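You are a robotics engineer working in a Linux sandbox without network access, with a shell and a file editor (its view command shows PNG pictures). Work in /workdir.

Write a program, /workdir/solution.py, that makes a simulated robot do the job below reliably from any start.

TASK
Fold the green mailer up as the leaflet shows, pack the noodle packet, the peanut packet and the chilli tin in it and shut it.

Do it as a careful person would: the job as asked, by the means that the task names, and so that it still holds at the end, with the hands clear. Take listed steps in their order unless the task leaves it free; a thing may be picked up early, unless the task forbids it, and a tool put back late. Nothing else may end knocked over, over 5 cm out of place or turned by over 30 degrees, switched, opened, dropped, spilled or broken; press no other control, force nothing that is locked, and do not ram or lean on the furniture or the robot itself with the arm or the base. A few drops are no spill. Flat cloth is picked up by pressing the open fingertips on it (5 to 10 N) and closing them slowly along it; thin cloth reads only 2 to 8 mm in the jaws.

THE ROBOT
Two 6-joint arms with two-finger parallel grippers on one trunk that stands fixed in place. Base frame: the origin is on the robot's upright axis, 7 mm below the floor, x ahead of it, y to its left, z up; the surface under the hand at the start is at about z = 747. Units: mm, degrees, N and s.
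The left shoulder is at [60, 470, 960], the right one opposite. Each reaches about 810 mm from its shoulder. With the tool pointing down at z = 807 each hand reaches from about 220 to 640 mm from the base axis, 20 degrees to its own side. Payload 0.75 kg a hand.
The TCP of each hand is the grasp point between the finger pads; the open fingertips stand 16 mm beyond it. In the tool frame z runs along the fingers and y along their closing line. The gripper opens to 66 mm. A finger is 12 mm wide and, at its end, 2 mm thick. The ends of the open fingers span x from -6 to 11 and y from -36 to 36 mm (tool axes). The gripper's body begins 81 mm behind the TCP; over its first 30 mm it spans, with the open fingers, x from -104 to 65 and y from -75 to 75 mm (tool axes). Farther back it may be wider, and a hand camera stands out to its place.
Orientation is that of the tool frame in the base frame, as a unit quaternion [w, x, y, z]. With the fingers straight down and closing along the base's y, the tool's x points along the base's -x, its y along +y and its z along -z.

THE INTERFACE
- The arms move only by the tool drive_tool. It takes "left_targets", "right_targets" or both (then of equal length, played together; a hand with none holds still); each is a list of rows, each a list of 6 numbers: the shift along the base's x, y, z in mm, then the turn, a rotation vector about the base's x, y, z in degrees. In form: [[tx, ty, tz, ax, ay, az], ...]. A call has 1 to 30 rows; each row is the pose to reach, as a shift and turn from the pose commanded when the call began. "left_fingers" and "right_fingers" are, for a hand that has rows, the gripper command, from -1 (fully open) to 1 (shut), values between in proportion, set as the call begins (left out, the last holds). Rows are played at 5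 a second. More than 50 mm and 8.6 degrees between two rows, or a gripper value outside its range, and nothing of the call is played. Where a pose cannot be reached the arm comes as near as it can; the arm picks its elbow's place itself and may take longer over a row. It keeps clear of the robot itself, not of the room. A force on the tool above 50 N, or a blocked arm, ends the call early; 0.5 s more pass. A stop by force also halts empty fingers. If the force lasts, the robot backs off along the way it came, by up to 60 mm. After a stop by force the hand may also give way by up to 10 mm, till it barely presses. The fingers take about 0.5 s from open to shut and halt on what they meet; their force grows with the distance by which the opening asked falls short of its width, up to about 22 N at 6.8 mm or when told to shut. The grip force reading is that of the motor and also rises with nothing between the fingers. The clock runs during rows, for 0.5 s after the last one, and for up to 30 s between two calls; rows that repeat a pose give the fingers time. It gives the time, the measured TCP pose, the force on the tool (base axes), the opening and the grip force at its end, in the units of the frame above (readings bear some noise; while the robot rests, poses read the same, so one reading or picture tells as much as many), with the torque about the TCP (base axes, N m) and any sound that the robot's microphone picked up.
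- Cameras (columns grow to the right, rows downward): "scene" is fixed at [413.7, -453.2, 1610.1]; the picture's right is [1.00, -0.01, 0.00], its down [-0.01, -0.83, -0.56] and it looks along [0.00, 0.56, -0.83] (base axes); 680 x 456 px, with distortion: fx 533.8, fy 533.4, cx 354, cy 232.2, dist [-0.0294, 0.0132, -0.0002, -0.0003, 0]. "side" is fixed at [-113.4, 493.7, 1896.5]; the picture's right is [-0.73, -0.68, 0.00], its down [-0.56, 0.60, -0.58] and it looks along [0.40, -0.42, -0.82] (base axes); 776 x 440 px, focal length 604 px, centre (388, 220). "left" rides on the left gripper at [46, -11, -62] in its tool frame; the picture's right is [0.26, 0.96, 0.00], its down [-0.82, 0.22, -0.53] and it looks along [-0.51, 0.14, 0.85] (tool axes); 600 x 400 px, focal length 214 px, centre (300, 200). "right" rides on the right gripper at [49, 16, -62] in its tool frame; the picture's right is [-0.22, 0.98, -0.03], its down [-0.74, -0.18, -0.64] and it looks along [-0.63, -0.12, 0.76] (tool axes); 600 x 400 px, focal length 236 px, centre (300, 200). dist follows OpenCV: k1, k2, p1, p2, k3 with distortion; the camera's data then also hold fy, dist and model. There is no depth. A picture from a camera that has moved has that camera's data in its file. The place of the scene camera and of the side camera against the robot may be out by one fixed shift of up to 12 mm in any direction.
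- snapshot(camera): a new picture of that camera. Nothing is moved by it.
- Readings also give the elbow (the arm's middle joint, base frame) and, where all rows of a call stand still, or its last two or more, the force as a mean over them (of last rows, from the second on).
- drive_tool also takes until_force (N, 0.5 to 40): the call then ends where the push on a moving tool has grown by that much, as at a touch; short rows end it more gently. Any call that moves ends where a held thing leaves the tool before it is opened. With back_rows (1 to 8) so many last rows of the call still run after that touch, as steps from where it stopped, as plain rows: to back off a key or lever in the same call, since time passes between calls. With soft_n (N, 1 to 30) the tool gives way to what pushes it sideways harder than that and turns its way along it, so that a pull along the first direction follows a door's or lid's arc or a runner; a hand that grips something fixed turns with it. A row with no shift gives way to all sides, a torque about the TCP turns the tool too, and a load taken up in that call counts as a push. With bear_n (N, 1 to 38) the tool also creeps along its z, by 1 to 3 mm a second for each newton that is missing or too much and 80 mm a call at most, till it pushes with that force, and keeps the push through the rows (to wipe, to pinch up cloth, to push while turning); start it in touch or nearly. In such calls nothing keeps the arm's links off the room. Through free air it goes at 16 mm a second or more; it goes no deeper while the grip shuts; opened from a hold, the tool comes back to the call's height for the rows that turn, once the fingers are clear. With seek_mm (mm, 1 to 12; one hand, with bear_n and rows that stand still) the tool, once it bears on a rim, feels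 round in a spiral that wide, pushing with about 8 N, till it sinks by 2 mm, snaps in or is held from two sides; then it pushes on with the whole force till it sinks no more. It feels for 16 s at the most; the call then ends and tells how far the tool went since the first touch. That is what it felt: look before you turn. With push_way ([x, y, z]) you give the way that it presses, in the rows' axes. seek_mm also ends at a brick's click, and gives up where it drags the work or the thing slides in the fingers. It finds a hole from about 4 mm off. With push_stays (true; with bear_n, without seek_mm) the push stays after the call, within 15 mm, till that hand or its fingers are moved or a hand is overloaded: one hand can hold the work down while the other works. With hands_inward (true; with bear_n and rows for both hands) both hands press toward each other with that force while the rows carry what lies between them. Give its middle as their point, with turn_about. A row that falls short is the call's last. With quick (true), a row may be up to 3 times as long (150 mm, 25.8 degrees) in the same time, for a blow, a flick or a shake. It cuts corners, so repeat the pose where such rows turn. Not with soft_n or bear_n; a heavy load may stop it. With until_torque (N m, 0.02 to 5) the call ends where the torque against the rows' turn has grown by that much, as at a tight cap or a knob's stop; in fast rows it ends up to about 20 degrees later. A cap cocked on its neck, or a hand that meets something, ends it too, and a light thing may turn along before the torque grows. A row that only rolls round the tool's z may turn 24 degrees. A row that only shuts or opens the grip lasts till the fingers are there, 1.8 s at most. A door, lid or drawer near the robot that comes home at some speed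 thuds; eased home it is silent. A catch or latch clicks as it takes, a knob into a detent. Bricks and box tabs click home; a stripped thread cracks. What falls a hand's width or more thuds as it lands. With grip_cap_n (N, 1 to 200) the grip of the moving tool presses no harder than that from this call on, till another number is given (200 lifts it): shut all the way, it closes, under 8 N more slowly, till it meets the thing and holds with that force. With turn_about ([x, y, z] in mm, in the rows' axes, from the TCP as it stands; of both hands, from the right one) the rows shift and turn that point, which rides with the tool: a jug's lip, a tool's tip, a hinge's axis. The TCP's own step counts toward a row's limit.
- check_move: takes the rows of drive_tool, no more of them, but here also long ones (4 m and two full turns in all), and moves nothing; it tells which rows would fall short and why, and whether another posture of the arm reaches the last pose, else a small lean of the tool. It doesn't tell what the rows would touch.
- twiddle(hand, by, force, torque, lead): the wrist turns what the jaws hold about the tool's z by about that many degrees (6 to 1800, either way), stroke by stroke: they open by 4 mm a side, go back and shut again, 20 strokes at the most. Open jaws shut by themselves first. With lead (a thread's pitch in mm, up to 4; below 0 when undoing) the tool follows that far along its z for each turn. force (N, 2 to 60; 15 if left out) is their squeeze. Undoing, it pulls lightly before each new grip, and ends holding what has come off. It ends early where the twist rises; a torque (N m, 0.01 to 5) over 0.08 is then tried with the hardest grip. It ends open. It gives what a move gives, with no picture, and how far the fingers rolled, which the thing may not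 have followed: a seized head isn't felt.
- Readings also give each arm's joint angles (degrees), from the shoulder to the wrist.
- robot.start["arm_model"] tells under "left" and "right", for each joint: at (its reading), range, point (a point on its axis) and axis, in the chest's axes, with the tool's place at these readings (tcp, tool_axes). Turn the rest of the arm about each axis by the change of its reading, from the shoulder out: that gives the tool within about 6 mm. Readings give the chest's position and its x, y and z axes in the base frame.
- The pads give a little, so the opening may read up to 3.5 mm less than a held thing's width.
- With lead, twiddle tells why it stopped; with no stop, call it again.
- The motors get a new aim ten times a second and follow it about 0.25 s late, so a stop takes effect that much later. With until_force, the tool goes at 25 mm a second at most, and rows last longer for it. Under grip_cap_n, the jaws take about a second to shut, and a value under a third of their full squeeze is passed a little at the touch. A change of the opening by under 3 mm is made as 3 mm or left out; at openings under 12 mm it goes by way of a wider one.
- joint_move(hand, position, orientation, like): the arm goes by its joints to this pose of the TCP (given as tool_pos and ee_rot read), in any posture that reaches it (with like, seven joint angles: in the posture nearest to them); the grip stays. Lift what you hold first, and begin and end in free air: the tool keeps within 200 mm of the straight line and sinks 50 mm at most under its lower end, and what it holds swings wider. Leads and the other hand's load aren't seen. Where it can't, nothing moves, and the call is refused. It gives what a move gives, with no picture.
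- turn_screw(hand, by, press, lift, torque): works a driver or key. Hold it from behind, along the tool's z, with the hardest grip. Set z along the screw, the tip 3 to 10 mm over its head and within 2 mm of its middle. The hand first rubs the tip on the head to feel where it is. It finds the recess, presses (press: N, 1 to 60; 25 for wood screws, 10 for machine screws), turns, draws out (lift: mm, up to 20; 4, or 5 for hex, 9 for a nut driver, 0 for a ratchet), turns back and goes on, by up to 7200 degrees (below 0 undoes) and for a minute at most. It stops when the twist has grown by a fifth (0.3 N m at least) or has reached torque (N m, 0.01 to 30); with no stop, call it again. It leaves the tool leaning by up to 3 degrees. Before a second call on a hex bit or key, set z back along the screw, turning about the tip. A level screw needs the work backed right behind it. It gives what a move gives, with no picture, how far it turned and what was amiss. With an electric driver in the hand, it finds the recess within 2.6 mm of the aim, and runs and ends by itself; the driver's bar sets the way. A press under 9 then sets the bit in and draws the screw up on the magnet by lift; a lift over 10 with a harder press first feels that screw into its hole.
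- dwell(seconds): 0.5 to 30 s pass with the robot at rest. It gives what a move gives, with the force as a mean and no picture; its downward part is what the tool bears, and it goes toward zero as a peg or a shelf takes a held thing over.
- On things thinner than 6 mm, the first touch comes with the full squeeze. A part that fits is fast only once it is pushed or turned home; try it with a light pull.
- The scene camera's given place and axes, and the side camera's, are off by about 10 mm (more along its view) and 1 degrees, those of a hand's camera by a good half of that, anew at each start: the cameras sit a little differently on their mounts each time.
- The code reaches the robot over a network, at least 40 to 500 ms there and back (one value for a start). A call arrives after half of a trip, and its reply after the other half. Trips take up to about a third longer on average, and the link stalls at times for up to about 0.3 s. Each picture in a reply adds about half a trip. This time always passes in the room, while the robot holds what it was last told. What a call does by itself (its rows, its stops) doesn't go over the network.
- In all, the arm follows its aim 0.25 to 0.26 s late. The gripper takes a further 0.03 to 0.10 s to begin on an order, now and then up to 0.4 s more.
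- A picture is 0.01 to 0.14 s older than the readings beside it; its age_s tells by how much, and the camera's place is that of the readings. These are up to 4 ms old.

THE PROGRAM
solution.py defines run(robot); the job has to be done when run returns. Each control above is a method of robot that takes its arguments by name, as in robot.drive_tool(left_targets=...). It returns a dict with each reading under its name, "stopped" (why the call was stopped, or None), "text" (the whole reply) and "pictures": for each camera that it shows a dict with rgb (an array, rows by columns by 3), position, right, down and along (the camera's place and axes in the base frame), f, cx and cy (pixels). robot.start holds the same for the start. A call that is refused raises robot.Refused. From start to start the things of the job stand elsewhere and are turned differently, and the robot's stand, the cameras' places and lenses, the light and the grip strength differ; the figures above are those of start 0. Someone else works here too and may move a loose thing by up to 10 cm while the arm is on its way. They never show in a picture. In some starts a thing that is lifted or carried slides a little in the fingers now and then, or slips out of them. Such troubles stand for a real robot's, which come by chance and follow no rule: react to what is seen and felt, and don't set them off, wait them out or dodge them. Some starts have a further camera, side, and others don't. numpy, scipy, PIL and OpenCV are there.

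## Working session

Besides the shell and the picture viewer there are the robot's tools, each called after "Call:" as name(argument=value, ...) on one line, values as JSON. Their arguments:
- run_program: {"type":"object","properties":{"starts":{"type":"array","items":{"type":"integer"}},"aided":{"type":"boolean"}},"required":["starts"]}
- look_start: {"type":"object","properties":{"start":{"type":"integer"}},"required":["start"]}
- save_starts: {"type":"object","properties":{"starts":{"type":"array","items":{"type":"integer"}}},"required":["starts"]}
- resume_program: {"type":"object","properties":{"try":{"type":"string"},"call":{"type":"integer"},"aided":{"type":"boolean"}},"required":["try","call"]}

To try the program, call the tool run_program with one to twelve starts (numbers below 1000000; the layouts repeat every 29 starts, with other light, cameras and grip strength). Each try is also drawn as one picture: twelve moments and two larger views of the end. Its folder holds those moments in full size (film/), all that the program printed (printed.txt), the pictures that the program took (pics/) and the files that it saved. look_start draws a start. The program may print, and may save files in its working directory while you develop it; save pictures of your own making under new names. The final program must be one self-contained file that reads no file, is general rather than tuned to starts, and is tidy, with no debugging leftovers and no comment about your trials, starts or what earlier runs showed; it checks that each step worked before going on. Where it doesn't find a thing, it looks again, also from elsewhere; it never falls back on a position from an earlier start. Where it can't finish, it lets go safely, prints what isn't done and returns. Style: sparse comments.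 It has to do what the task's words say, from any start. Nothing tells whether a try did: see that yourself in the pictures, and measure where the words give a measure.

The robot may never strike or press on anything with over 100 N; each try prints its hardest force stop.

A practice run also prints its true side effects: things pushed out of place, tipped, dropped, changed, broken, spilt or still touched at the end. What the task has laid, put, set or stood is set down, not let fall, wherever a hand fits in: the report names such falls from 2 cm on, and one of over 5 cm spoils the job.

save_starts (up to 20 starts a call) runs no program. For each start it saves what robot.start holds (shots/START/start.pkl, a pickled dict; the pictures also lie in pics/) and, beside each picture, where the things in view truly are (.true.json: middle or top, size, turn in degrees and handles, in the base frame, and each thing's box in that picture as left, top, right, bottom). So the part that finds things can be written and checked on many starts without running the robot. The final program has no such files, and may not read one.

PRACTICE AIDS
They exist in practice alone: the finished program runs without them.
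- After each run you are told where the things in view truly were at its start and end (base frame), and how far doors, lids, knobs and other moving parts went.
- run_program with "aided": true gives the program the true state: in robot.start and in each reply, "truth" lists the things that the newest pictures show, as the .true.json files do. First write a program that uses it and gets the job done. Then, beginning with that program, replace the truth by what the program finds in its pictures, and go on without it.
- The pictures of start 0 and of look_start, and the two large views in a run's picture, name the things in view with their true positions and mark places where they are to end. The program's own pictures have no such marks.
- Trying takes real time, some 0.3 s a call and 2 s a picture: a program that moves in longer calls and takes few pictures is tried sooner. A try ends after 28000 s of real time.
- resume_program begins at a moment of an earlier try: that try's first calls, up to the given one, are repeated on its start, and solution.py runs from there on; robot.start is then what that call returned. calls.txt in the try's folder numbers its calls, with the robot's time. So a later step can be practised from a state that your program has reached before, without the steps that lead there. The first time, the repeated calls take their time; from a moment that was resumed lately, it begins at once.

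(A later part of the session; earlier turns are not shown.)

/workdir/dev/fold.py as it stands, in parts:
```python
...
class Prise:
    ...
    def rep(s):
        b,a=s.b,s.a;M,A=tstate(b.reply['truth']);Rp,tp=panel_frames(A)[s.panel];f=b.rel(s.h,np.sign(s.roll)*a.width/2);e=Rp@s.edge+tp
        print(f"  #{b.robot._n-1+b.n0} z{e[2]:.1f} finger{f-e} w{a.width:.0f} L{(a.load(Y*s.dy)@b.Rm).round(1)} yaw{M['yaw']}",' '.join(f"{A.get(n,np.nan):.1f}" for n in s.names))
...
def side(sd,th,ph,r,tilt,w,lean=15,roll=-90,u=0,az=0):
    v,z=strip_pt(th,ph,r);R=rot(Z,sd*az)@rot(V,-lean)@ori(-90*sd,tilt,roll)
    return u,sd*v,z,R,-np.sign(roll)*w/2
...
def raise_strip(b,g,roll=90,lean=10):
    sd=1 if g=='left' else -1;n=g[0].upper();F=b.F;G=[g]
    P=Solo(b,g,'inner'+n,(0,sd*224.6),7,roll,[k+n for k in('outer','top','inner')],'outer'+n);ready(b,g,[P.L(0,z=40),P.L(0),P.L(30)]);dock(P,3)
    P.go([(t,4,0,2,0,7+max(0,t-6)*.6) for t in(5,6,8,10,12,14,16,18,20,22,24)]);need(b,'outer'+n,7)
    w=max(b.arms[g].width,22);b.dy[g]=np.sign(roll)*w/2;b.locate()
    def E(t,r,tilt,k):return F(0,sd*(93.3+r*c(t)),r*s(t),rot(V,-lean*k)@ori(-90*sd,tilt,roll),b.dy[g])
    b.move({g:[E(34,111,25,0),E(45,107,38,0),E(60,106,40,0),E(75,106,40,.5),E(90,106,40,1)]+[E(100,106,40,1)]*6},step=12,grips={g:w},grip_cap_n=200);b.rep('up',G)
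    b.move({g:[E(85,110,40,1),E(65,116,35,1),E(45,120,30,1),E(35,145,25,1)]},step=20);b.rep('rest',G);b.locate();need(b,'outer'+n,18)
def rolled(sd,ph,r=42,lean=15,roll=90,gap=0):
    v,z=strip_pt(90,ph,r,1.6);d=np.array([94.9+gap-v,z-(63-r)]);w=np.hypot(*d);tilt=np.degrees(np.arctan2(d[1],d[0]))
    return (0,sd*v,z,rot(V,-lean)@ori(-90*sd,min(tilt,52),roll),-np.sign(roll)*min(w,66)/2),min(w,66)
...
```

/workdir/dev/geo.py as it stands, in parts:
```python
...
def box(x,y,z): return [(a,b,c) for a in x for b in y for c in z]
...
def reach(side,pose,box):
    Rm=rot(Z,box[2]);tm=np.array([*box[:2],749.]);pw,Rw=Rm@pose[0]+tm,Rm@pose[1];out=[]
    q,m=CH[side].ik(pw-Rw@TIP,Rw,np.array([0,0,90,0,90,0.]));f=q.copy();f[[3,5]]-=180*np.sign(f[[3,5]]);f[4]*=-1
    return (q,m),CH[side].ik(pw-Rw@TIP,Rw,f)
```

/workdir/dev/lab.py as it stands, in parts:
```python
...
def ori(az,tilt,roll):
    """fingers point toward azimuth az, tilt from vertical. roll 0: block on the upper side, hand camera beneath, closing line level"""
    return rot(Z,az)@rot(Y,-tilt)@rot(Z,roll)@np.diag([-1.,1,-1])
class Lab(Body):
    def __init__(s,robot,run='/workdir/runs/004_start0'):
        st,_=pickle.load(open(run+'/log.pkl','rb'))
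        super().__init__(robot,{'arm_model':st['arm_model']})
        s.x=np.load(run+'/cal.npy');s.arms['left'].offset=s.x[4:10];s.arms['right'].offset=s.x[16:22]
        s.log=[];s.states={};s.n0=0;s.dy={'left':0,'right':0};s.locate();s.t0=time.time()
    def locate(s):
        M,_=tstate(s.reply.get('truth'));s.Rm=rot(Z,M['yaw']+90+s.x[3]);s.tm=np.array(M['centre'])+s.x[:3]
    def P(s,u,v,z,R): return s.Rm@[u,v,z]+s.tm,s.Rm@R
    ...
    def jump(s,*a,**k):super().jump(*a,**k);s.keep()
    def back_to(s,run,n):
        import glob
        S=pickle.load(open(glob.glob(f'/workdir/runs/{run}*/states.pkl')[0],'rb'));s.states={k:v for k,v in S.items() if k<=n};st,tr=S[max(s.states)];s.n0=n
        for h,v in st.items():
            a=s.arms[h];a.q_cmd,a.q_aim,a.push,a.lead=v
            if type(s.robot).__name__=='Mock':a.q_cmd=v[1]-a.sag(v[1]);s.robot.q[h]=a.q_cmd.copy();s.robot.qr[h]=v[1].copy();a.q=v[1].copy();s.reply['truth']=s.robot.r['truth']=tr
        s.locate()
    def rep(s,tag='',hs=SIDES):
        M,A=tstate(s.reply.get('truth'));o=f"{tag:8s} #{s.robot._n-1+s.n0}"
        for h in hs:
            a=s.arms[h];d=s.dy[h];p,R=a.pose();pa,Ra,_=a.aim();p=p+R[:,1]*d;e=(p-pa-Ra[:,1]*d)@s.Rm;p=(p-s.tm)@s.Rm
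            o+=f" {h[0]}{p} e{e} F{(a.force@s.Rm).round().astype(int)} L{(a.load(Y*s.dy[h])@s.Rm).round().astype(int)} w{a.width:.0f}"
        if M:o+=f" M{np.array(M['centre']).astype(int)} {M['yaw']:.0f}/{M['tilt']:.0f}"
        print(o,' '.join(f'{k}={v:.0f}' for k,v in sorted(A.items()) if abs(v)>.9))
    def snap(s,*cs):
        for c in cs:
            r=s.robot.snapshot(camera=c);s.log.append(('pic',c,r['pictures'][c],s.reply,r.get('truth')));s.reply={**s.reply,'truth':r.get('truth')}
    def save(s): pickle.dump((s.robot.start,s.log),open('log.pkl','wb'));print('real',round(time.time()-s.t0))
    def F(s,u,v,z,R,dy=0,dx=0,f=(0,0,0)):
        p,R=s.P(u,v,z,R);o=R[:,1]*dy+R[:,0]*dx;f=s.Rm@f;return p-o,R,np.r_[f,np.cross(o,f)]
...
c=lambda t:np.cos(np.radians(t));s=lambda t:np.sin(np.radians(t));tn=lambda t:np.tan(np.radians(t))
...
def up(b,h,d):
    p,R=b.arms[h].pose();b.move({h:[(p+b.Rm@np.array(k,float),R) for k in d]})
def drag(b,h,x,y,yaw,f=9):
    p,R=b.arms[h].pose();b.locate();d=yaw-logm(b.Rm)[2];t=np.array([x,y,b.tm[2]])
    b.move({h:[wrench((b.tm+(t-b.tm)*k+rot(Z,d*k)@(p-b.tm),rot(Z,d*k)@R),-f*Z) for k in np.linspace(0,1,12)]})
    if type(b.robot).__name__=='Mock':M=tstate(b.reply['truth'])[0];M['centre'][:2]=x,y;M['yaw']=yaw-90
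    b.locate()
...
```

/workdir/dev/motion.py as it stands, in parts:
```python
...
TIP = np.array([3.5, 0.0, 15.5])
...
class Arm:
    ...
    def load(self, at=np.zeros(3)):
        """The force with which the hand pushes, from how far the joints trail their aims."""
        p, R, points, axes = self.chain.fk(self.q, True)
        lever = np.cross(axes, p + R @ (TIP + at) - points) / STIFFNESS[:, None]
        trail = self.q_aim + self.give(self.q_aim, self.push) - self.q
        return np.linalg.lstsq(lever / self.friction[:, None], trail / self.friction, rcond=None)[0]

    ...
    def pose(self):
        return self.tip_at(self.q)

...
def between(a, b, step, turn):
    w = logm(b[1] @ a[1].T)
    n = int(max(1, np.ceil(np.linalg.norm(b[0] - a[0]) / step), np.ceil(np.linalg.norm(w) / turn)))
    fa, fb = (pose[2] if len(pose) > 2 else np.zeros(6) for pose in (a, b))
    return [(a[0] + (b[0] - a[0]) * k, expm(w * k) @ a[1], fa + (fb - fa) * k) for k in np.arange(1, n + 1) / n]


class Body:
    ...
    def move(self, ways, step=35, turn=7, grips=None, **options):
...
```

Call:
resume_program(try="076_start0", call=125, aided=true)

```text
start 0: the program ran to its end; ended at 259 s after 15 calls; force stops 0; side effects: kit box left side is still touched; kit box left inner is still touched; kit box lid is still touched; picture: runs/079_start0/film.png
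truly, at the start (base frame, mm): green mailer middle [368.0, -96.0, 749.0], turned -99.0 degrees; noodle packet middle [299.0, 245.0, 764.0], turned 94.0 degrees; green mailer inside top [372.0, -96.0, 750.0], turned -99.0 degrees; peanut packet middle [365.0, 238.0, 764.0], turned 97.0 degrees; chilli tin middle [504.0, 223.0, 764.0], turned 102.0 degrees; small goods board middle [394.0, 239.0, 751.0], turned -87.0 degrees; green mailer front wall middle [282.0, -81.0, 749.0], turned to 0.0 degrees (shut 90.0, open 0.0); green mailer left front ear middle [302.0, 32.0, 749.0], turned to -0.0 degrees (shut 90.0, open 0.0); green mailer left inner wall middle [400.0, 96.0, 749.0], turned to 0.0 degrees (shut 90.0, open 0.0); green mailer left outer wall middle [389.0, 28.0, 749.0], turned to -0.0 degrees (shut 90.0, open 0.0); green mailer left wall top middle [394.0, 62.0, 749.0], turned to 0.0 degrees (shut 90.0, open 0.0); green mailer right front ear middle [264.0, -195.0, 749.0], turned to -0.0 degrees (shut 90.0, open 0.0); green mailer right outer wall middle [348.0, -219.0, 749.0], turned to -0.0 degrees (shut 90.0, open 0.0); green mailer back wall middle [455.0, -110.0, 749.0], turned to -0.0 degrees (shut 90.0, open 0.0); green mailer left back ear middle [472.0, 3.0, 749.0], turned to 0.0 degrees (shut 90.0, open 0.0); green mailer right wall top middle [342.0, -253.0, 749.0], turned to 0.0 degrees (shut 90.0, open 0.0)
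truly, at the end (base frame, mm): green mailer middle [382.0, -92.0, 749.0], turned -102.0 degrees; noodle packet middle [299.0, 245.0, 764.0], turned 94.0 degrees; green mailer inside top [386.0, -93.0, 750.0], turned -102.0 degrees; peanut packet middle [365.0, 238.0, 764.0], turned 97.0 degrees; chilli tin middle [504.0, 223.0, 764.0], turned 102.0 degrees; green mailer left outer wall middle [402.0, -1.0, 781.0], turned to 90.3 degrees (shut 90.0, open 0.0); green mailer left inner wall middle [401.0, -8.0, 782.0], turned to 99.2 degrees (shut 90.0, open 0.0); green mailer left back ear middle [433.0, -11.0, 780.0], turned to 89.8 degrees (shut 90.0, open 0.0); green mailer left wall top middle [401.0, -5.0, 812.0], turned to 81.2 degrees (shut 90.0, open 0.0); green mailer left front ear middle [369.0, 3.0, 780.0], turned to 89.8 degrees (shut 90.0, open 0.0); green mailer right wall top middle [348.0, -248.0, 749.0], turned to 0.4 degrees (shut 90.0, open 0.0); green mailer right inner wall middle [340.0, -282.0, 750.0], turned to 0.3 degrees (shut 90.0, open 0.0); green mailer right outer wall middle [355.0, -214.0, 749.0], turned to 0.6 degrees (shut 90.0, open 0.0); green mailer right front ear middle [331.0, -172.0, 780.0], turned to 93.0 degrees (shut 90.0, open 0.0); green mailer back wall middle [438.0, -104.0, 780.0], turned to 88.4 degrees (shut 90.0, open 0.0); green mailer left lid wing middle [466.0, -3.0, 867.0], turned to -1.0 degrees (shut 90.0, open 0.0)
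truly, parts that move: green mailer front wall turns from 90 (shut) to 0 (open) degrees: 0 at the start, 0 to 87.7 on the way, 87.7 at the end; green mailer left front ear turns from 90 (shut) to 0 (open) degrees: -0 at the start, -0 to 89.8 on the way, 89.8 at the end; green mailer left inner wall turns from 90 (shut) to 0 (open) degrees: 0 at the start, 0 to 110.8 on the way, 99.2 at the end; green mailer left outer wall turns from 90 (shut) to 0 (open) degrees: -0 at the start, -0 to 90.3 on the way, 90.3 at the end; green mailer left wall top turns from 90 (shut) to 0 (open) degrees: 0 at the start, 0 to 82.3 on the way, 81.2 at the end; green mailer right front ear turns from 90 (shut) to 0 (open) degrees: -0 at the start, -0 to 172 on the way, 93 at the end; green mailer right outer wall turns from 90 (shut) to 0 (open) degrees: -0 at the start, -0 to 1.3 on the way, 0.6 at the end; green mailer back wall turns from 90 (shut) to 0 (open) degrees: -0 at the start, -0 to 91.3 on the way, 88.4 at the end
shut     #127 l[ 1.5 91.5 27.7] e[1.4 1.  0.6] F[-7  8  2] L[-3  2  0] w8 M[383 -94 751] -102/1 back=91 bearR=56 fearL=90 fearR=73 innerL=111 outerL=90 outerR=1 topL=69 wingR=7
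down     #128 l[-1.7 92.5 16. ] e[ -1.8   2.  -11.1] F[-1  5 34] L[ -6   5 -23] w9 M[381 -94 749] -102/0 back=91 bearR=56 fearL=90 fearR=73 innerL=107 outerL=90 topL=73 wingL=-1 wingR=7
  ! {'heard': 'click, click'}
W off    #131 M[381 -93 749] -102/0 back=90 bearR=55 fearL=90 fearR=71 innerL=99 outerL=90 topL=81 wingR=7
in       #133 r[ 48.9 -68.9  34.1] e[ 0.2 -0.9  0.5] F[-4 -5  4] L[-1 -1  1] w40 M[382 -93 749] -102/0 back=90 bearR=133 fearL=90 fearR=71 innerL=99 outerL=90 topL=81 wingL=-1 wingR=7
nip      #134 r[ 57.2 -68.3  33.7] e[ 0.5 -0.3  0.7] F[-1 -2  2] L[ 3  5 -4] w6 M[383 -92 749] -102/0 back=88 bearR=172 fearL=90 fearR=71 innerL=99 outerL=90 topL=81 wingL=-1 wingR=4
out      #135 M[383 -92 749] -102/0 back=88 bearR=92 fearL=90 fearR=71 innerL=99 outerL=90 topL=81 wingR=4
in       #137 r[-47.7 -68.1  33.9] e[ 1.3 -0.1  0.3] F[-2 -5  4] L[-1 -1 -1] w40 M[383 -92 749] -102/0 back=88 bearR=92 fearL=90 fearR=132 front=87 innerL=99 outerL=90 topL=81 wingL=-1
nip      #138 r[-56.1 -68.   34.9] e[0.8 0.  1.8] F[ 3  2 -1] L[-2 -3 -1] w6 M[382 -92 749] -102/0 back=88 bearR=92 fearL=90 fearR=172 front=88 innerL=99 outerL=90 topL=81 wingL=-1
out      #139 M[382 -92 749] -102/0 back=88 bearR=92 fearL=90 fearR=93 innerL=99 outerL=90 topL=81 wingL=-1
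end      #140 M[382 -92 749] -102/0 back=88 bearL=90 fearL=90 fearR=93 innerL=99 outerL=90 topL=81 wingL=-1
real 59
```

```bash
cd /workdir && cat >> dev/fold.py <<'E'
def roll_side(b,g,phs,lean=5,u=-10,r=41,f=(0,0,-2)):
    sd=1 if g=='left' else -1;P=[rolled(sd,ph,r,lean,-90*sd) for ph in phs+phs[-1:]*2];b.dy[g]=P[-1][0][4]
    b.move({g:[b.F(u,*p[1:],f=f) for p,_ in P]},step=12,grips={g:P[-1][1]});b.rep(str(phs[-1]),[g])
def half_roll(b,g,lean=5,u=-10):
    sd=1 if g=='left' else -1;F=b.F;G=[g];roll=-90*sd
    def go(*S):b.dy[g]=-np.sign(roll)*S[-1][4]/2;b.move({g:[F(*side(sd,*k,lean,roll,u)) for k in S]},step=15,grips={g:S[-1][4]})
    go((30,0,85,25,30),(20,0,70,50,30),(25,8,42,50,30),(55,10,42,52,30));go((65,12,42,52,66),(80,16,42,52,66),(90,25,42,52,66));b.rep('90',G)
    for phs in((45,65,85),(100,),(115,)):roll_side(b,g,phs,lean,u,42,(0,0,0))
def latch(b,g,lean=5,u=-10):
    sd=1 if g=='left' else -1;b.dy[g]=0
    def P(D,t=0,l=0):return b.F(u,sd*90.5,27,rot(V,-lean-l)@ori(-90*sd,t-2,-90*sd),f=(0,0,-D))
    b.move({g:[P(2)]*5},grips={g:0},grip_cap_n=200);b.rep('shut',[g])
    b.move({g:[P(D) for D in(6,12,18,24,24,24)]});b.rep('down',[g])
    b.move({g:[P(24,4),P(24,4),P(24,-4),P(24,-4),P(24)]});b.rep('rock',[g])
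    b.move({g:[P(24,0,6),P(24,0,6),P(24,0,-3),P(24,0,-3),P(24)]});b.rep('twist',[g])
    b.move({g:[P(12),P(5),P(5)]});b.rep('relax',[g])
E
cat > solution.py <<'E'
import sys; sys.path.insert(0,'/workdir/dev')
from fold import *
def run(robot):
    b=Lab(robot);F=b.F;h='right';g='left';R=[h];G=[g];b.back_to('079',139);a=b.arms[h];o=b.arms[g];b.snap('scene');b.locate()
    b.move({h:[F(-40,-220,70,ori(90,55,0))]})
    raise_strip(b,h,90,5);half_roll(b,h)
    for ph in(135,150,163):roll_side(b,h,(ph,))
    latch(b,h)
    b.snap('scene');b.save()
E
./mk
```

```text
Traceback (most recent call last):
  File "/workdir/tools/mock.py", line 47, in <module>
    with contextlib.redirect_stdout(io.StringIO()): runpy.run_path('/workdir/solution.py')['run'](m)
                                                    ~~~~~~~~~~~~~~~~~~~~~~~~~~~~~~~~~~~~~~~~~~~~~^^^
  File "/workdir/dev/motion.py", line 86, in joints_along
    raise Stuck(f"the {self.side} hand does not reach {np.round(p)}")
motion.Stuck: the right hand does not reach [ 345. -266.  816.]
```

```bash
cd /workdir && cat > /tmp/s.py <<'E'
import sys;sys.path.insert(0,'/workdir/dev')
from fold import *
import geo
for p,R in(((-45,-150,33),ori(90,60,0)),((-45,-68,33),ori(90,60,0)),((-40,-220,70),ori(90,55,0)),((0,-84,62),ori(90,60,0)),((0,-190,0),ori(90,7,90)),((0,-150,92),ori(90,40,90))):
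    print(p,*[[(q.round().astype(int),round(m)) for q,m in geo.reach('right',(np.array(p),R),box)][0] for box in((385,-97,-12),(390,-160,-5),(390,-230,-5))])
E
python3 /tmp/s.py; python3 -c "
import pickle;S=pickle.load(open('/workdir/runs/079_start0/states.pkl','rb'));print({h:v[1].round() for h,v in S[139][0].items()})"
```

```text
(-45, -150, 33) (array([ 15,  29, 147, -65, -58,   4]), 31) (array([ -4,  31, 139, -95, -60,  12]), 39) (array([ -19,   31,  136,   69,   64, -167]), 8)
(-45, -68, 33) (array([ 31,  31, 138, -53, -53,  11]), 39) (array([ 13,  31, 137, -79, -57,  14]), 39) (array([ -2,  31, 138, -93, -60,  13]), 39)
(-40, -220, 70) (array([ -1,  14, 152, -89, -54,  17]), 26) (array([ -17,   19,  139,   65,   62, -156]), 19) (array([ -30,   22,  133,   53,   68, -155]), 20)
(0, -84, 62) (array([ 22,  26, 133, -68, -50,  22]), 44) (array([  8,  28, 129, -91, -58,  27]), 42) (array([  -5,   28,  130,   77,   63, -154]), 21)
(0, -190, 0) (array([  30,   21,  127,   11,   27, -147]), 28) (array([  17,   21,  127,   13,   30, -169]), 6) (array([  5,  20, 130,  14,  30, 177]), -2)
(0, -150, 92) (array([  19,    8,  136, -108,  -35,  -30]), 42) (array([  4,  11, 131,  59,  48, 145]), 30) (array([ -9,  12, 130,  52,  55, 139]), 36)
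{'left': array([ 62.,  52.,  65., -29.,  51.,  58.]), 'right': array([ 16.,  29., 150., -56., -60.,  -4.])}
```

```bash
cd /workdir && cat >> dev/fold.py <<'E'
def roll_side(b,g,phs,lean=25,u=0,r=41,f=(0,0,-2)):
    sd=1 if g=='left' else -1;P=[rolled(sd,ph,r,lean,90*sd) for ph in phs+phs[-1:]*2];b.dy[g]=P[-1][0][4]
    b.move({g:[b.F(u,*p[1:],f=f) for p,_ in P]},step=12,grips={g:P[-1][1]});b.rep(str(phs[-1]),[g])
def half_roll(b,g,lean=15,u=0):
    sd=1 if g=='left' else -1;F=b.F;G=[g];roll=90*sd
    def go(*S):b.dy[g]=-np.sign(roll)*S[-1][4]/2;b.move({g:[F(*side(sd,*k,lean,roll,u)) for k in S]},step=15,grips={g:S[-1][4]})
    go((30,0,85,25,30),(20,0,70,50,30),(25,8,42,50,30),(55,10,42,52,30));go((65,12,42,52,66),(80,16,42,52,66),(90,25,42,52,66));b.rep('90',G)
    for phs,l in(((45,65,85),15),((100,),20),((115,),26)):roll_side(b,g,phs,l,u,42,(0,0,0))
def latch(b,g,lean=26,u=-3):
    sd=1 if g=='left' else -1;b.dy[g]=0
    def P(D,t=0,l=0):return b.F(u,sd*90.5,27,rot(V,-lean-l)@ori(-90*sd,t-2,90*sd),f=(0,0,-D))
    b.move({g:[P(2)]*5},grips={g:0},grip_cap_n=200);b.rep('shut',[g])
    b.move({g:[P(D) for D in(6,12,18,24,24,24)]});b.rep('down',[g])
    b.move({g:[P(24,4),P(24,4),P(24,-4),P(24,-4),P(24)]});b.rep('rock',[g])
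    b.move({g:[P(24,0,6),P(24,0,6),P(24,0,-2),P(24,0,-2),P(24)]});b.rep('twist',[g])
    b.move({g:[P(12),P(5),P(5)]});b.rep('relax',[g])
E
cat > solution.py <<'E'
import sys; sys.path.insert(0,'/workdir/dev')
from fold import *
def run(robot):
    b=Lab(robot);F=b.F;h='right';g='left';R=[h];G=[g];b.back_to('079',139);a=b.arms[h];o=b.arms[g];b.snap('scene');b.locate()
    b.move({h:[F(-40,-200,70,ori(90,55,0))]})
    drag(b,g,385,-110,30,4);b.rep('turned',G);p,Rg=o.pose();b.move({g:[(p,Rg,np.r_[-10*Z,0,0,0])]*2});b.snap('scene');b.locate()
    b.jump(h,F(0,-195,90,ori(90,10,-90)),np.array([0,0,90,0,60,0]))
    raise_strip(b,h,-90,10);half_roll(b,h)
    for ph in(135,150,163):roll_side(b,h,(ph,),27)
    latch(b,h)
    b.snap('scene');b.save()
E
./mk
```

```text
FAST 23 right [ 32.  25. 116.  58.  16. -51.] [ 35.  24. 117.  34.  10. -25.]
FAST 24 right [ 35.  24. 117.  34.  10. -25.] [ 37.  24. 116.   0.  10.  10.]
FAST 24 right [ 37.  24. 116.   0.  10.  10.] [ 40.  23. 115. -23.  14.  35.]
FAST 27 right [ 39.  23. 116. -23.  14.  35.] [ 40.  23. 121. -62.   8.  74.]
FAST 27 right [ 40.  23. 121. -62.   8.  74.] [ 39.  25. 117. -31.  12.  43.]
ok 30
```

```bash
cd /workdir && sed -i 's/drag(b,g,385,-110,30,4)/drag(b,g,425,-85,35,4)/' solution.py && ./mk
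```

```text
ok 30
```

Call:
resume_program(try="079_start0", call=139, aided=true)

```text
start 0: the program ran to its end; ended at 315 s after 30 calls; force stops 0; side effects: kit box right side is still touched; kit box right inner is still touched; kit box left side is still touched; kit box left inner is still touched; kit box lid is still touched; picture: runs/080_start0/film.png
truly, at the start (base frame, mm): green mailer middle [368.0, -96.0, 749.0], turned -99.0 degrees; noodle packet middle [299.0, 245.0, 764.0], turned 94.0 degrees; green mailer inside top [372.0, -96.0, 750.0], turned -99.0 degrees; peanut packet middle [365.0, 238.0, 764.0], turned 97.0 degrees; chilli tin middle [504.0, 223.0, 764.0], turned 102.0 degrees; small goods board middle [394.0, 239.0, 751.0], turned -87.0 degrees; green mailer front wall middle [282.0, -81.0, 749.0], turned to 0.0 degrees (shut 90.0, open 0.0); green mailer left front ear middle [302.0, 32.0, 749.0], turned to -0.0 degrees (shut 90.0, open 0.0); green mailer left inner wall middle [400.0, 96.0, 749.0], turned to 0.0 degrees (shut 90.0, open 0.0); green mailer left outer wall middle [389.0, 28.0, 749.0], turned to -0.0 degrees (shut 90.0, open 0.0); green mailer left wall top middle [394.0, 62.0, 749.0], turned to 0.0 degrees (shut 90.0, open 0.0); green mailer right front ear middle [264.0, -195.0, 749.0], turned to -0.0 degrees (shut 90.0, open 0.0); green mailer right outer wall middle [348.0, -219.0, 749.0], turned to -0.0 degrees (shut 90.0, open 0.0); green mailer back wall middle [455.0, -110.0, 749.0], turned to -0.0 degrees (shut 90.0, open 0.0); green mailer left back ear middle [472.0, 3.0, 749.0], turned to 0.0 degrees (shut 90.0, open 0.0); green mailer right wall top middle [342.0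, -253.0, 749.0], turned to 0.0 degrees (shut 90.0, open 0.0)
truly, at the end (base frame, mm): green mailer middle [421.0, -84.0, 749.0], turned -58.0 degrees; noodle packet middle [299.0, 245.0, 764.0], turned 94.0 degrees; green mailer inside top [424.0, -81.0, 751.0], turned -58.0 degrees; peanut packet middle [365.0, 238.0, 764.0], turned 97.0 degrees; chilli tin middle [504.0, 223.0, 764.0], turned 102.0 degrees; green mailer right inner wall middle [467.0, -157.0, 783.0], turned to 98.6 degrees (shut 90.0, open 0.0); green mailer right outer wall middle [471.0, -162.0, 782.0], turned to 90.0 degrees (shut 90.0, open 0.0); green mailer left outer wall middle [371.0, -5.0, 781.0], turned to 90.3 degrees (shut 90.0, open 0.0); green mailer left inner wall middle [374.0, -10.0, 782.0], turned to 99.1 degrees (shut 90.0, open 0.0); green mailer right wall top middle [469.0, -159.0, 814.0], turned to 81.8 degrees (shut 90.0, open 0.0); green mailer right front ear middle [442.0, -177.0, 781.0], turned to 89.6 degrees (shut 90.0, open 0.0); green mailer right back ear middle [496.0, -142.0, 781.0], turned to 89.6 degrees (shut 90.0, open 0.0); green mailer left wall top middle [373.0, -8.0, 812.0], turned to 81.3 degrees (shut 90.0, open 0.0); green mailer left front ear middle [346.0, -25.0, 779.0], turned to 89.8 degrees (shut 90.0, open 0.0); green mailer back wall middle [469.0, -53.0, 781.0], turned to 88.4 degrees (shut 90.0, open 0.0); green mailer front wall middle [373.0, -114.0, 781.0], turned to 89.0 degrees (shut 90.0, open 0.0)
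truly, parts that move: green mailer front wall turns from 90 (shut) to 0 (open) degrees: 0 at the start, 0 to 89 on the way, 89 at the end; green mailer left front ear turns from 90 (shut) to 0 (open) degrees: -0 at the start, -0 to 89.9 on the way, 89.8 at the end; green mailer left inner wall turns from 90 (shut) to 0 (open) degrees: 0 at the start, 0 to 110.8 on the way, 99.1 at the end; green mailer left outer wall turns from 90 (shut) to 0 (open) degrees: -0 at the start, -0 to 90.3 on the way, 90.3 at the end; green mailer left wall top turns from 90 (shut) to 0 (open) degrees: 0 at the start, 0 to 82.3 on the way, 81.3 at the end; green mailer right front ear turns from 90 (shut) to 0 (open) degrees: -0 at the start, -0 to 172 on the way, 89.6 at the end; green mailer right outer wall turns from 90 (shut) to 0 (open) degrees: -0 at the start, -0 to 90.4 on the way, 90 at the end; green mailer back wall turns from 90 (shut) to 0 (open) degrees: -0 at the start, -0 to 91.3 on the way, 88.4 at the end
=2 outerL=90 outerR=45 topL=81 topR=8 wingL=-1 wingR=4
90       #157 r[  0.1 -78.8 108.5] e[ 0.1 -2.5 -0.4] F[11 -4 -3] L[0 1 0] w66 M[425 -80 749] -55/0 back=88 bearR=92 fearL=90 fearR=93 innerL=99 innerR=7 outerL=90 outerR=90 topL=81 topR=16 wingR=4
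85       #158 r[  1.5 -51.3  77.9] e[ 1.5 -4.4  4.5] F[ 9 -3 -2] L[-1  1 -1] w66 M[425 -80 749] -55/0 back=88 bearR=92 fearL=90 fearR=93 innerL=99 innerR=14 outerL=90 outerR=90 topL=81 topR=62 wingR=4
100      #159 r[  0.4 -46.9  64.3] e[ 0.4 -0.6  2.5] F[10 -3 -3] L[ 1  0 -2] w66 M[425 -80 749] -55/0 back=88 bearR=92 fearL=90 fearR=93 innerL=99 innerR=13 outerL=90 outerR=90 topL=81 topR=80 wingR=4
115      #160 r[  1.4 -50.1  53.3] e[ 1.5 -1.4  2.9] F[ 8 -3 -4] L[-2  0 -1] w55 M[425 -80 749] -55/0 back=88 bearR=92 fearL=90 fearR=93 innerL=99 innerR=12 outerL=90 outerR=90 topL=81 topR=97 wingR=4
135      #161 r[  2.2 -57.6  41.3] e[ 2.2 -0.8  3.5] F[ 7 -2 -1] L[-4  0 -4] w41 M[425 -80 749] -55/0 back=88 bearR=92 fearL=90 fearR=92 innerL=99 innerR=31 outerL=90 outerR=90 topL=81 topR=99 wingR=4
150      #162 r[  1.8 -64.9  32.9] e[ 1.8 -0.3  2.8] F[7 0 0] L[-1  0 -5] w32 M[424 -81 749] -56/0 back=88 bearR=92 fearL=90 fearR=92 innerL=99 innerR=48 outerL=90 outerR=90 topL=81 topR=99 wingR=4
163      #163 r[  2.4 -72.6  28.9] e[2.4 0.2 3.6] F[ 6 -1  0] L[ 0  0 -2] w23 M[424 -81 749] -56/0 back=88 bearR=92 fearL=90 fearR=92 innerL=99 innerR=60 outerL=90 outerR=90 topL=81 topR=99 wingR=4
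shut     #164 r[ -0.3 -90.9  30.5] e[ 2.7 -0.5  3.5] F[ 1  0 -2] L[-1  0 -3] w9 M[423 -82 749] -57/0 back=88 bearR=90 fearL=90 fearR=90 innerL=99 innerR=110 outerL=90 outerR=90 topL=81 topR=70 wingR=4
  ! {'heard': 'click, click'}
down     #165 r[ -1.5 -91.   23.5] e[ 1.5 -0.5 -3.5] F[ 3  1 28] L[-12   0 -15] w9 M[423 -82 749] -57/0 back=88 bearR=90 fearL=90 fearR=90 innerL=99 innerR=99 outerL=90 outerR=90 topL=81 topR=81 wingR=4
rock     #166 r[ -2.9 -91.   20.1] e[ 0.1 -0.6 -6.9] F[11  1 16] L[-14   0 -12] w9 M[422 -82 749] -57/0 back=88 bearR=90 fearL=90 fearR=90 innerL=99 innerR=99 outerL=90 outerR=90 topL=81 topR=82 wingR=4
twist    #167 r[ -5.8 -90.8  17.4] e[-2.8 -0.3 -9.6] F[12  0 16] L[-10   0 -13] w9 M[421 -83 749] -57/0 back=88 bearR=90 fearL=90 fearR=90 front=89 innerL=99 innerR=99 outerL=90 outerR=90 topL=81 topR=82
relax    #168 r[ -6.4 -91.   18.9] e[-3.5 -0.5 -8.1] F[4 0 1] L[-4  0  1] w9 M[421 -84 749] -58/0 back=88 bearR=90 fearL=90 fearR=90 front=89 innerL=99 innerR=99 outerL=90 outerR=90 topL=81 topR=82
real 142
```

View /workdir/runs/080_start0/film.png

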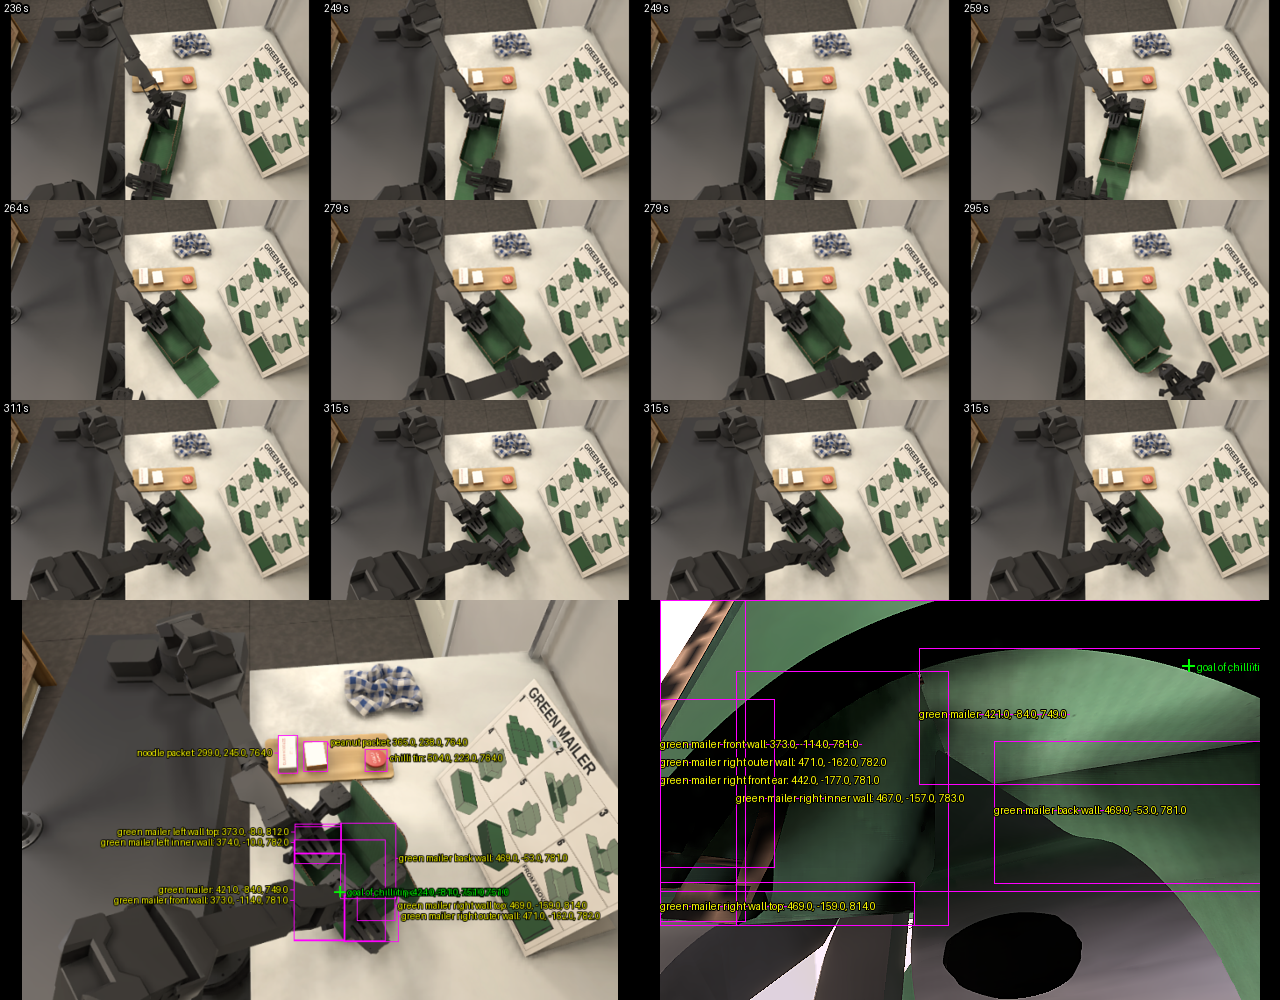

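```bash
cd /workdir && cat > /tmp/s.py <<'E'
import sys;sys.path.insert(0,'/workdir/dev')
from fold import *
import geo
def path(sd,roll,l0,l1,u):
    o=[]
    def add(v,z,tilt,lean,dy):R=rot(V,-lean)@ori(-90*sd,tilt,roll);o.append((np.array([u,sd*v,z])-R[:,1]*dy*np.sign(roll),R))
    add(225,0,7,l0,33);add(215,45,18,l0,15);add(185,62,25,l0,11);add(169,76,38,l0,11);add(75,104,40,l0,11);add(215,50,50,l0,-15);add(80,108,52,l0,-33);add(50,55,40,l1,-27);add(65,33,20,l1,-15);add(90,27,-2,l1,0)
    return o
def ev(h,P,box,br):
    q=geo.reach(h,P[0],box)[br][0];room=99;pit=99;Rm=rot(Z,box[2]);tm=np.array([*box[:2],749.])
    for a,b in zip(P[:1]+P,P):
        for p,R,_ in between(a,b,30,5):
            q1,m=geo.CH[h].ik(Rm@p+tm-Rm@R@TIP,Rm@R,q)
            if np.abs(q1-q).max()>100:m=-99
            q=q1;room=min(room,m);pit=min(pit,abs(q[4]))
    return f'{room:4.0f}/{pit:2.0f}'
for name,h,P,br in(('R flip l-10','right',path(-1,90,-8,-10,-30),1),('R flip l-5','right',path(-1,90,-5,-5,-25),1),('R l26','right',path(-1,-90,10,26,0),0),('L l26','left',path(1,90,10,26,0),0)):
  print(name)
  for x in(350,390,430):print('  ',x,' | '.join(' '.join(ev(h,P,(x,y,w),br) for w in(-15,0,20,45)) for y in(-70,-130,-190)))
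E
python3 /tmp/s.py; python3 tools/layouts.py
```

```text
R flip l-10
   350    5/25    2/37   -2/50  -99/66 |    5/28    1/37   -3/48  -99/61 |    4/28    0/36   -5/47  -99/56
   390    4/29    1/42   -3/55  -99/72 |    4/31    0/41   -4/53  -99/66 |    3/32   -1/41  -99/52  -99/61
   430    3/32    0/46   -4/61  -99/78 |    3/35   -0/46   -5/58  -99/71 |    2/37   -2/45  -99/57  -99/65
R flip l-5
   350   -0/20   -2/32   -5/46  -99/60 |   -0/23   -2/33  -99/44  -99/55 |   -1/25   -3/33  -99/43  -99/50
   390   -1/24   -3/36   -5/51  -99/65 |   -1/26   -3/38  -99/49  -99/59 |   -2/29   -4/37  -99/48  -99/54
   430   -1/27   -3/41  -99/57  -99/70 |   -2/30   -3/42  -99/55  -99/64 |   -2/32   -4/42  -99/53  -99/59
R l26
   350  -99/11  -99/ 5   33/ 8    9/16 |  -99/11  -99/ 6   33/ 5   11/11 |  -99/ 8  -99/ 6   32/ 3   11/ 9
   390  -99/10   36/ 2   29/12   -7/20 |  -99/10   25/ 3   28/ 9   -2/15 |  -99/10   24/ 3   27/ 7   -1/14
   430  -99/ 6   38/ 4   23/16  -37/24 |  -99/ 6   39/ 4   23/13  -30/20 |  -99/ 5   37/ 4   22/11  -27/18
L l26
   350   28/11   17/ 2   22/ 1  -99/29 |   18/15   15/ 2    9/ 3  -99/31 |    0/19   -8/ 7  -99/ 5  -99/33
   390   25/16   24/ 4   19/ 3  -99/25 |   14/20   12/ 6    3/ 3  -99/28 |  -10/25  -19/11  -45/ 2  -99/30
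   430   21/21   20/ 8  -99/ 7  -99/22 |    8/25    6/10   -8/ 3  -99/24 |  -28/32  -36/16  -59/ 4 -105/27
dict_keys(['green mailer', 'noodle packet', 'green mailer inside', 'peanut packet', 'chilli tin', 'small goods board', 'green mailer front wall', 'green mailer left front ear', 'green mailer left inner wall', 'green mailer left outer wall', 'green mailer left wall top', 'green mailer right front ear', 'green mailer right outer wall', 'green mailer back wall', 'green mailer left back ear', 'green mailer right wall top']) {'name': 'noodle packet', 'centre': [299.0, 245.0, 764.0], 'size': [97.0, 43.0, 18.0], 'yaw': 94.0, 'tilt': 0, 'foot_top_z': [756.0, 773.0], 'box': [302, 64, 372, 113]}
```

View /workdir/view/a.png

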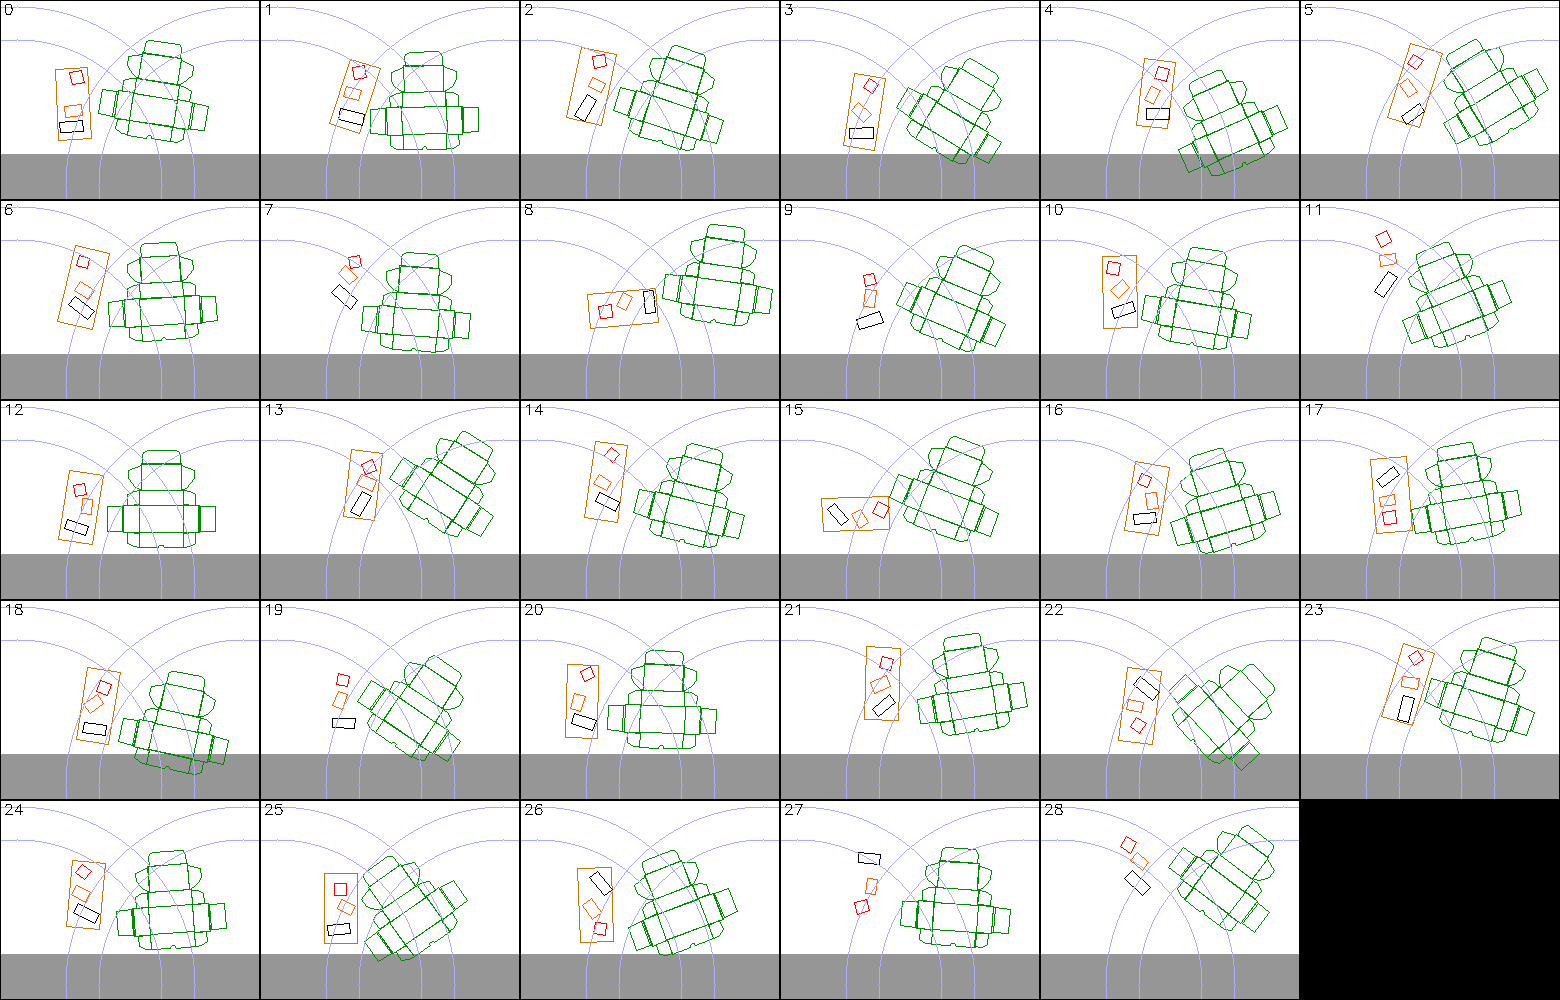

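```bash
cd /workdir && cat >> dev/fold.py <<'E'
def lidp(b,h,v,k,r=129,tilt=75,wall=88,f=(0,0,0)):
    sd=1 if h=='left' else -1
    return b.F(56.5+r*c(wall)-k*s(wall),sd*v,r*s(wall)+k*c(wall),rot(V,90-wall)@ori(-90*sd,tilt,0),f=f)
def nip_wing(b,h,deep=50):
    b.dy[h]=0;P=lambda *k,**kw:lidp(b,h,*k,**kw)
    b.move({h:[P(160,-42)]},grips={h:40},grip_cap_n=200);b.move({h:[P(105,-42),P(105,12)]},step=15);b.rep('push',[h])
    b.move({h:[P(deep,10)]},step=12);b.rep('in',[h])
    b.move({h:[P(deep,k) for k in(8,6,4,2,2,2,2,2,2,2)]},grips={h:0});b.rep('nip',[h])
def unnip(b,h,deep=50):
    b.move({h:[lidp(b,h,deep,6),lidp(b,h,deep,12),lidp(b,h,130,12)]},grips={h:44},grip_cap_n=200);b.rep('out',[])
def leave_wall(b,h):
    sd=1 if h=='left' else -1;p,R=b.arms[h].pose();b.move({h:[(p,R),(p,R)]},grips={h:34},grip_cap_n=200);up(b,h,[(-25,0,62),(-25,sd*80,80)])
E
cat > solution.py <<'E'
import sys; sys.path.insert(0,'/workdir/dev')
from fold import *
def run(robot):
    b=Lab(robot);F=b.F;h='right';g='left';R=[h];G=[g];b.back_to('080',168);a=b.arms[h];o=b.arms[g];b.snap('scene');b.locate()
    leave_wall(b,g);drag(b,h,400,-80,5,4);p,Rg=a.pose();b.move({h:[(p,Rg,np.r_[-10*Z,0,0,0])]*2});b.snap('side');b.locate();b.rep('turned',R)
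    nip_wing(b,g,45);b.move({g:[lidp(b,g,45,2,f=(0,0,-8))]*2});b.snap('side');b.rep('held',G);b.locate()
    leave_wall(b,h);b.jump(h,lidp(b,h,190,20));b.snap('scene');b.locate()
    nip_wing(b,h,55);b.snap('scene');b.rep('nip',[]);unnip(b,h,55);b.snap('scene');b.rep('end',[]);b.save()
E
./mk; sed -i "s/for k,v in sorted(A.items()) if abs(v)>.9))/for k,v in sorted(A.items()) if abs(v)>.9 and k.startswith(s.show)))/; s/^class Lab(Body):/class Lab(Body):\n    show=''/" dev/lab.py; sed -i "s/b.back_to('080',168);/b.back_to('080',168);b.show=('wing','lid','tuck','back','front');/" solution.py
```

```text
FAST 6 left [  57.   20.  113. -102.   16.  129.] [  54.   20.  115. -137.   13.  157.]
FAST 6 left [  54.   20.  115. -137.   13.  157.] [ 50.  22. 117.   5. -14.   8.]
FAST 6 left [ 50.  22. 117.   5. -14.   8.] [ 47.  23. 117. -22. -18.  28.]
ok 23
```

```bash
cd /workdir && sed -i 's/drag(b,h,400,-80,5,4)/drag(b,h,400,-80,-10,4)/' solution.py && ./mk
```

```text
FAST 6 left [ 55.  22. 108. -79.  11. 106.] [  52.   24.  109. -123.    6.  143.]
FAST 6 left [  52.   24.  109. -123.    6.  143.] [ 49.  25. 110. -24.  -7.  37.]
FAST 6 left [ 49.  25. 110. -24.  -7.  37.] [ 45.  26. 109. -49. -14.  56.]
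ok 23
```

```bash
cd /workdir && sed -i 's/    nip_wing(b,g,45)/    b.jump(g,lidp(b,g,190,20),np.array([40,20,110,-60,-30,60]));nip_wing(b,g,45)/' solution.py && ./mk; cat > /tmp/s.py <<'E'
import sys;sys.path.insert(0,'/workdir/dev')
from fold import *
import geo
for h,sd in(('left',1),('right',-1)):
 for v in(160,45):
  for box in((400,-80,-10),(400,-130,20)):print(h,v,box,*[(q.round().astype(int),round(m)) for q,m in geo.reach(h,(np.array([60,sd*v,129]),ori(-90*sd,75,0)),box)])
E
python3 /tmp/s.py
```

```text
ok 24
left 160 (400, -80, -10) (array([  23,   48,   79,   85,   71, -124]), 22) (array([ 23,  48,  79, -95, -71,  56]), 22)
left 160 (400, -130, 20) (array([ 41,  29, 119, -39, -48,  20]), 41) (array([  41,   29,  119,  141,   48, -160]), 15)
left 45 (400, -80, -10) (array([  35,   55,   64,   88,   61, -115]), 15) (array([ 35,  55,  64, -92, -61,  65]), 15)
left 45 (400, -130, 20) (array([ 48,  42,  92, -40, -34,  29]), 28) (array([  48,   42,   92,  140,   34, -151]), 24)
right 160 (400, -80, -10) (array([   3,   27,  124,   94,   71, -150]), 25) (array([  3,  27, 124, -86, -71,  30]), 34)
right 160 (400, -130, 20) (array([   2,   51,   72,   67,   96, -127]), 19) (array([   2,   51,   72, -113,  -96,   53]), 9)
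right 45 (400, -80, -10) (array([ 20,  32, 114, -73, -61,  34]), 38) (array([  20,   32,  114,  107,   61, -146]), 29)
right 45 (400, -130, 20) (array([  14,   47,   81,   75,   85, -128]), 23) (array([  14,   47,   81, -105,  -85,   52]), 20)
```

```bash
cd /workdir && sed -i 's/b.jump(h,lidp(b,h,190,20));/b.jump(h,lidp(b,h,260,60,200),np.array([0,20,110,-80,-60,30]));b.jump(h,lidp(b,h,190,20));/; s/leave_wall(b,h);/leave_wall(b,h);up(b,h,[(30,-80,80)]);/' solution.py && ./mk
```

```text
ok 26
```

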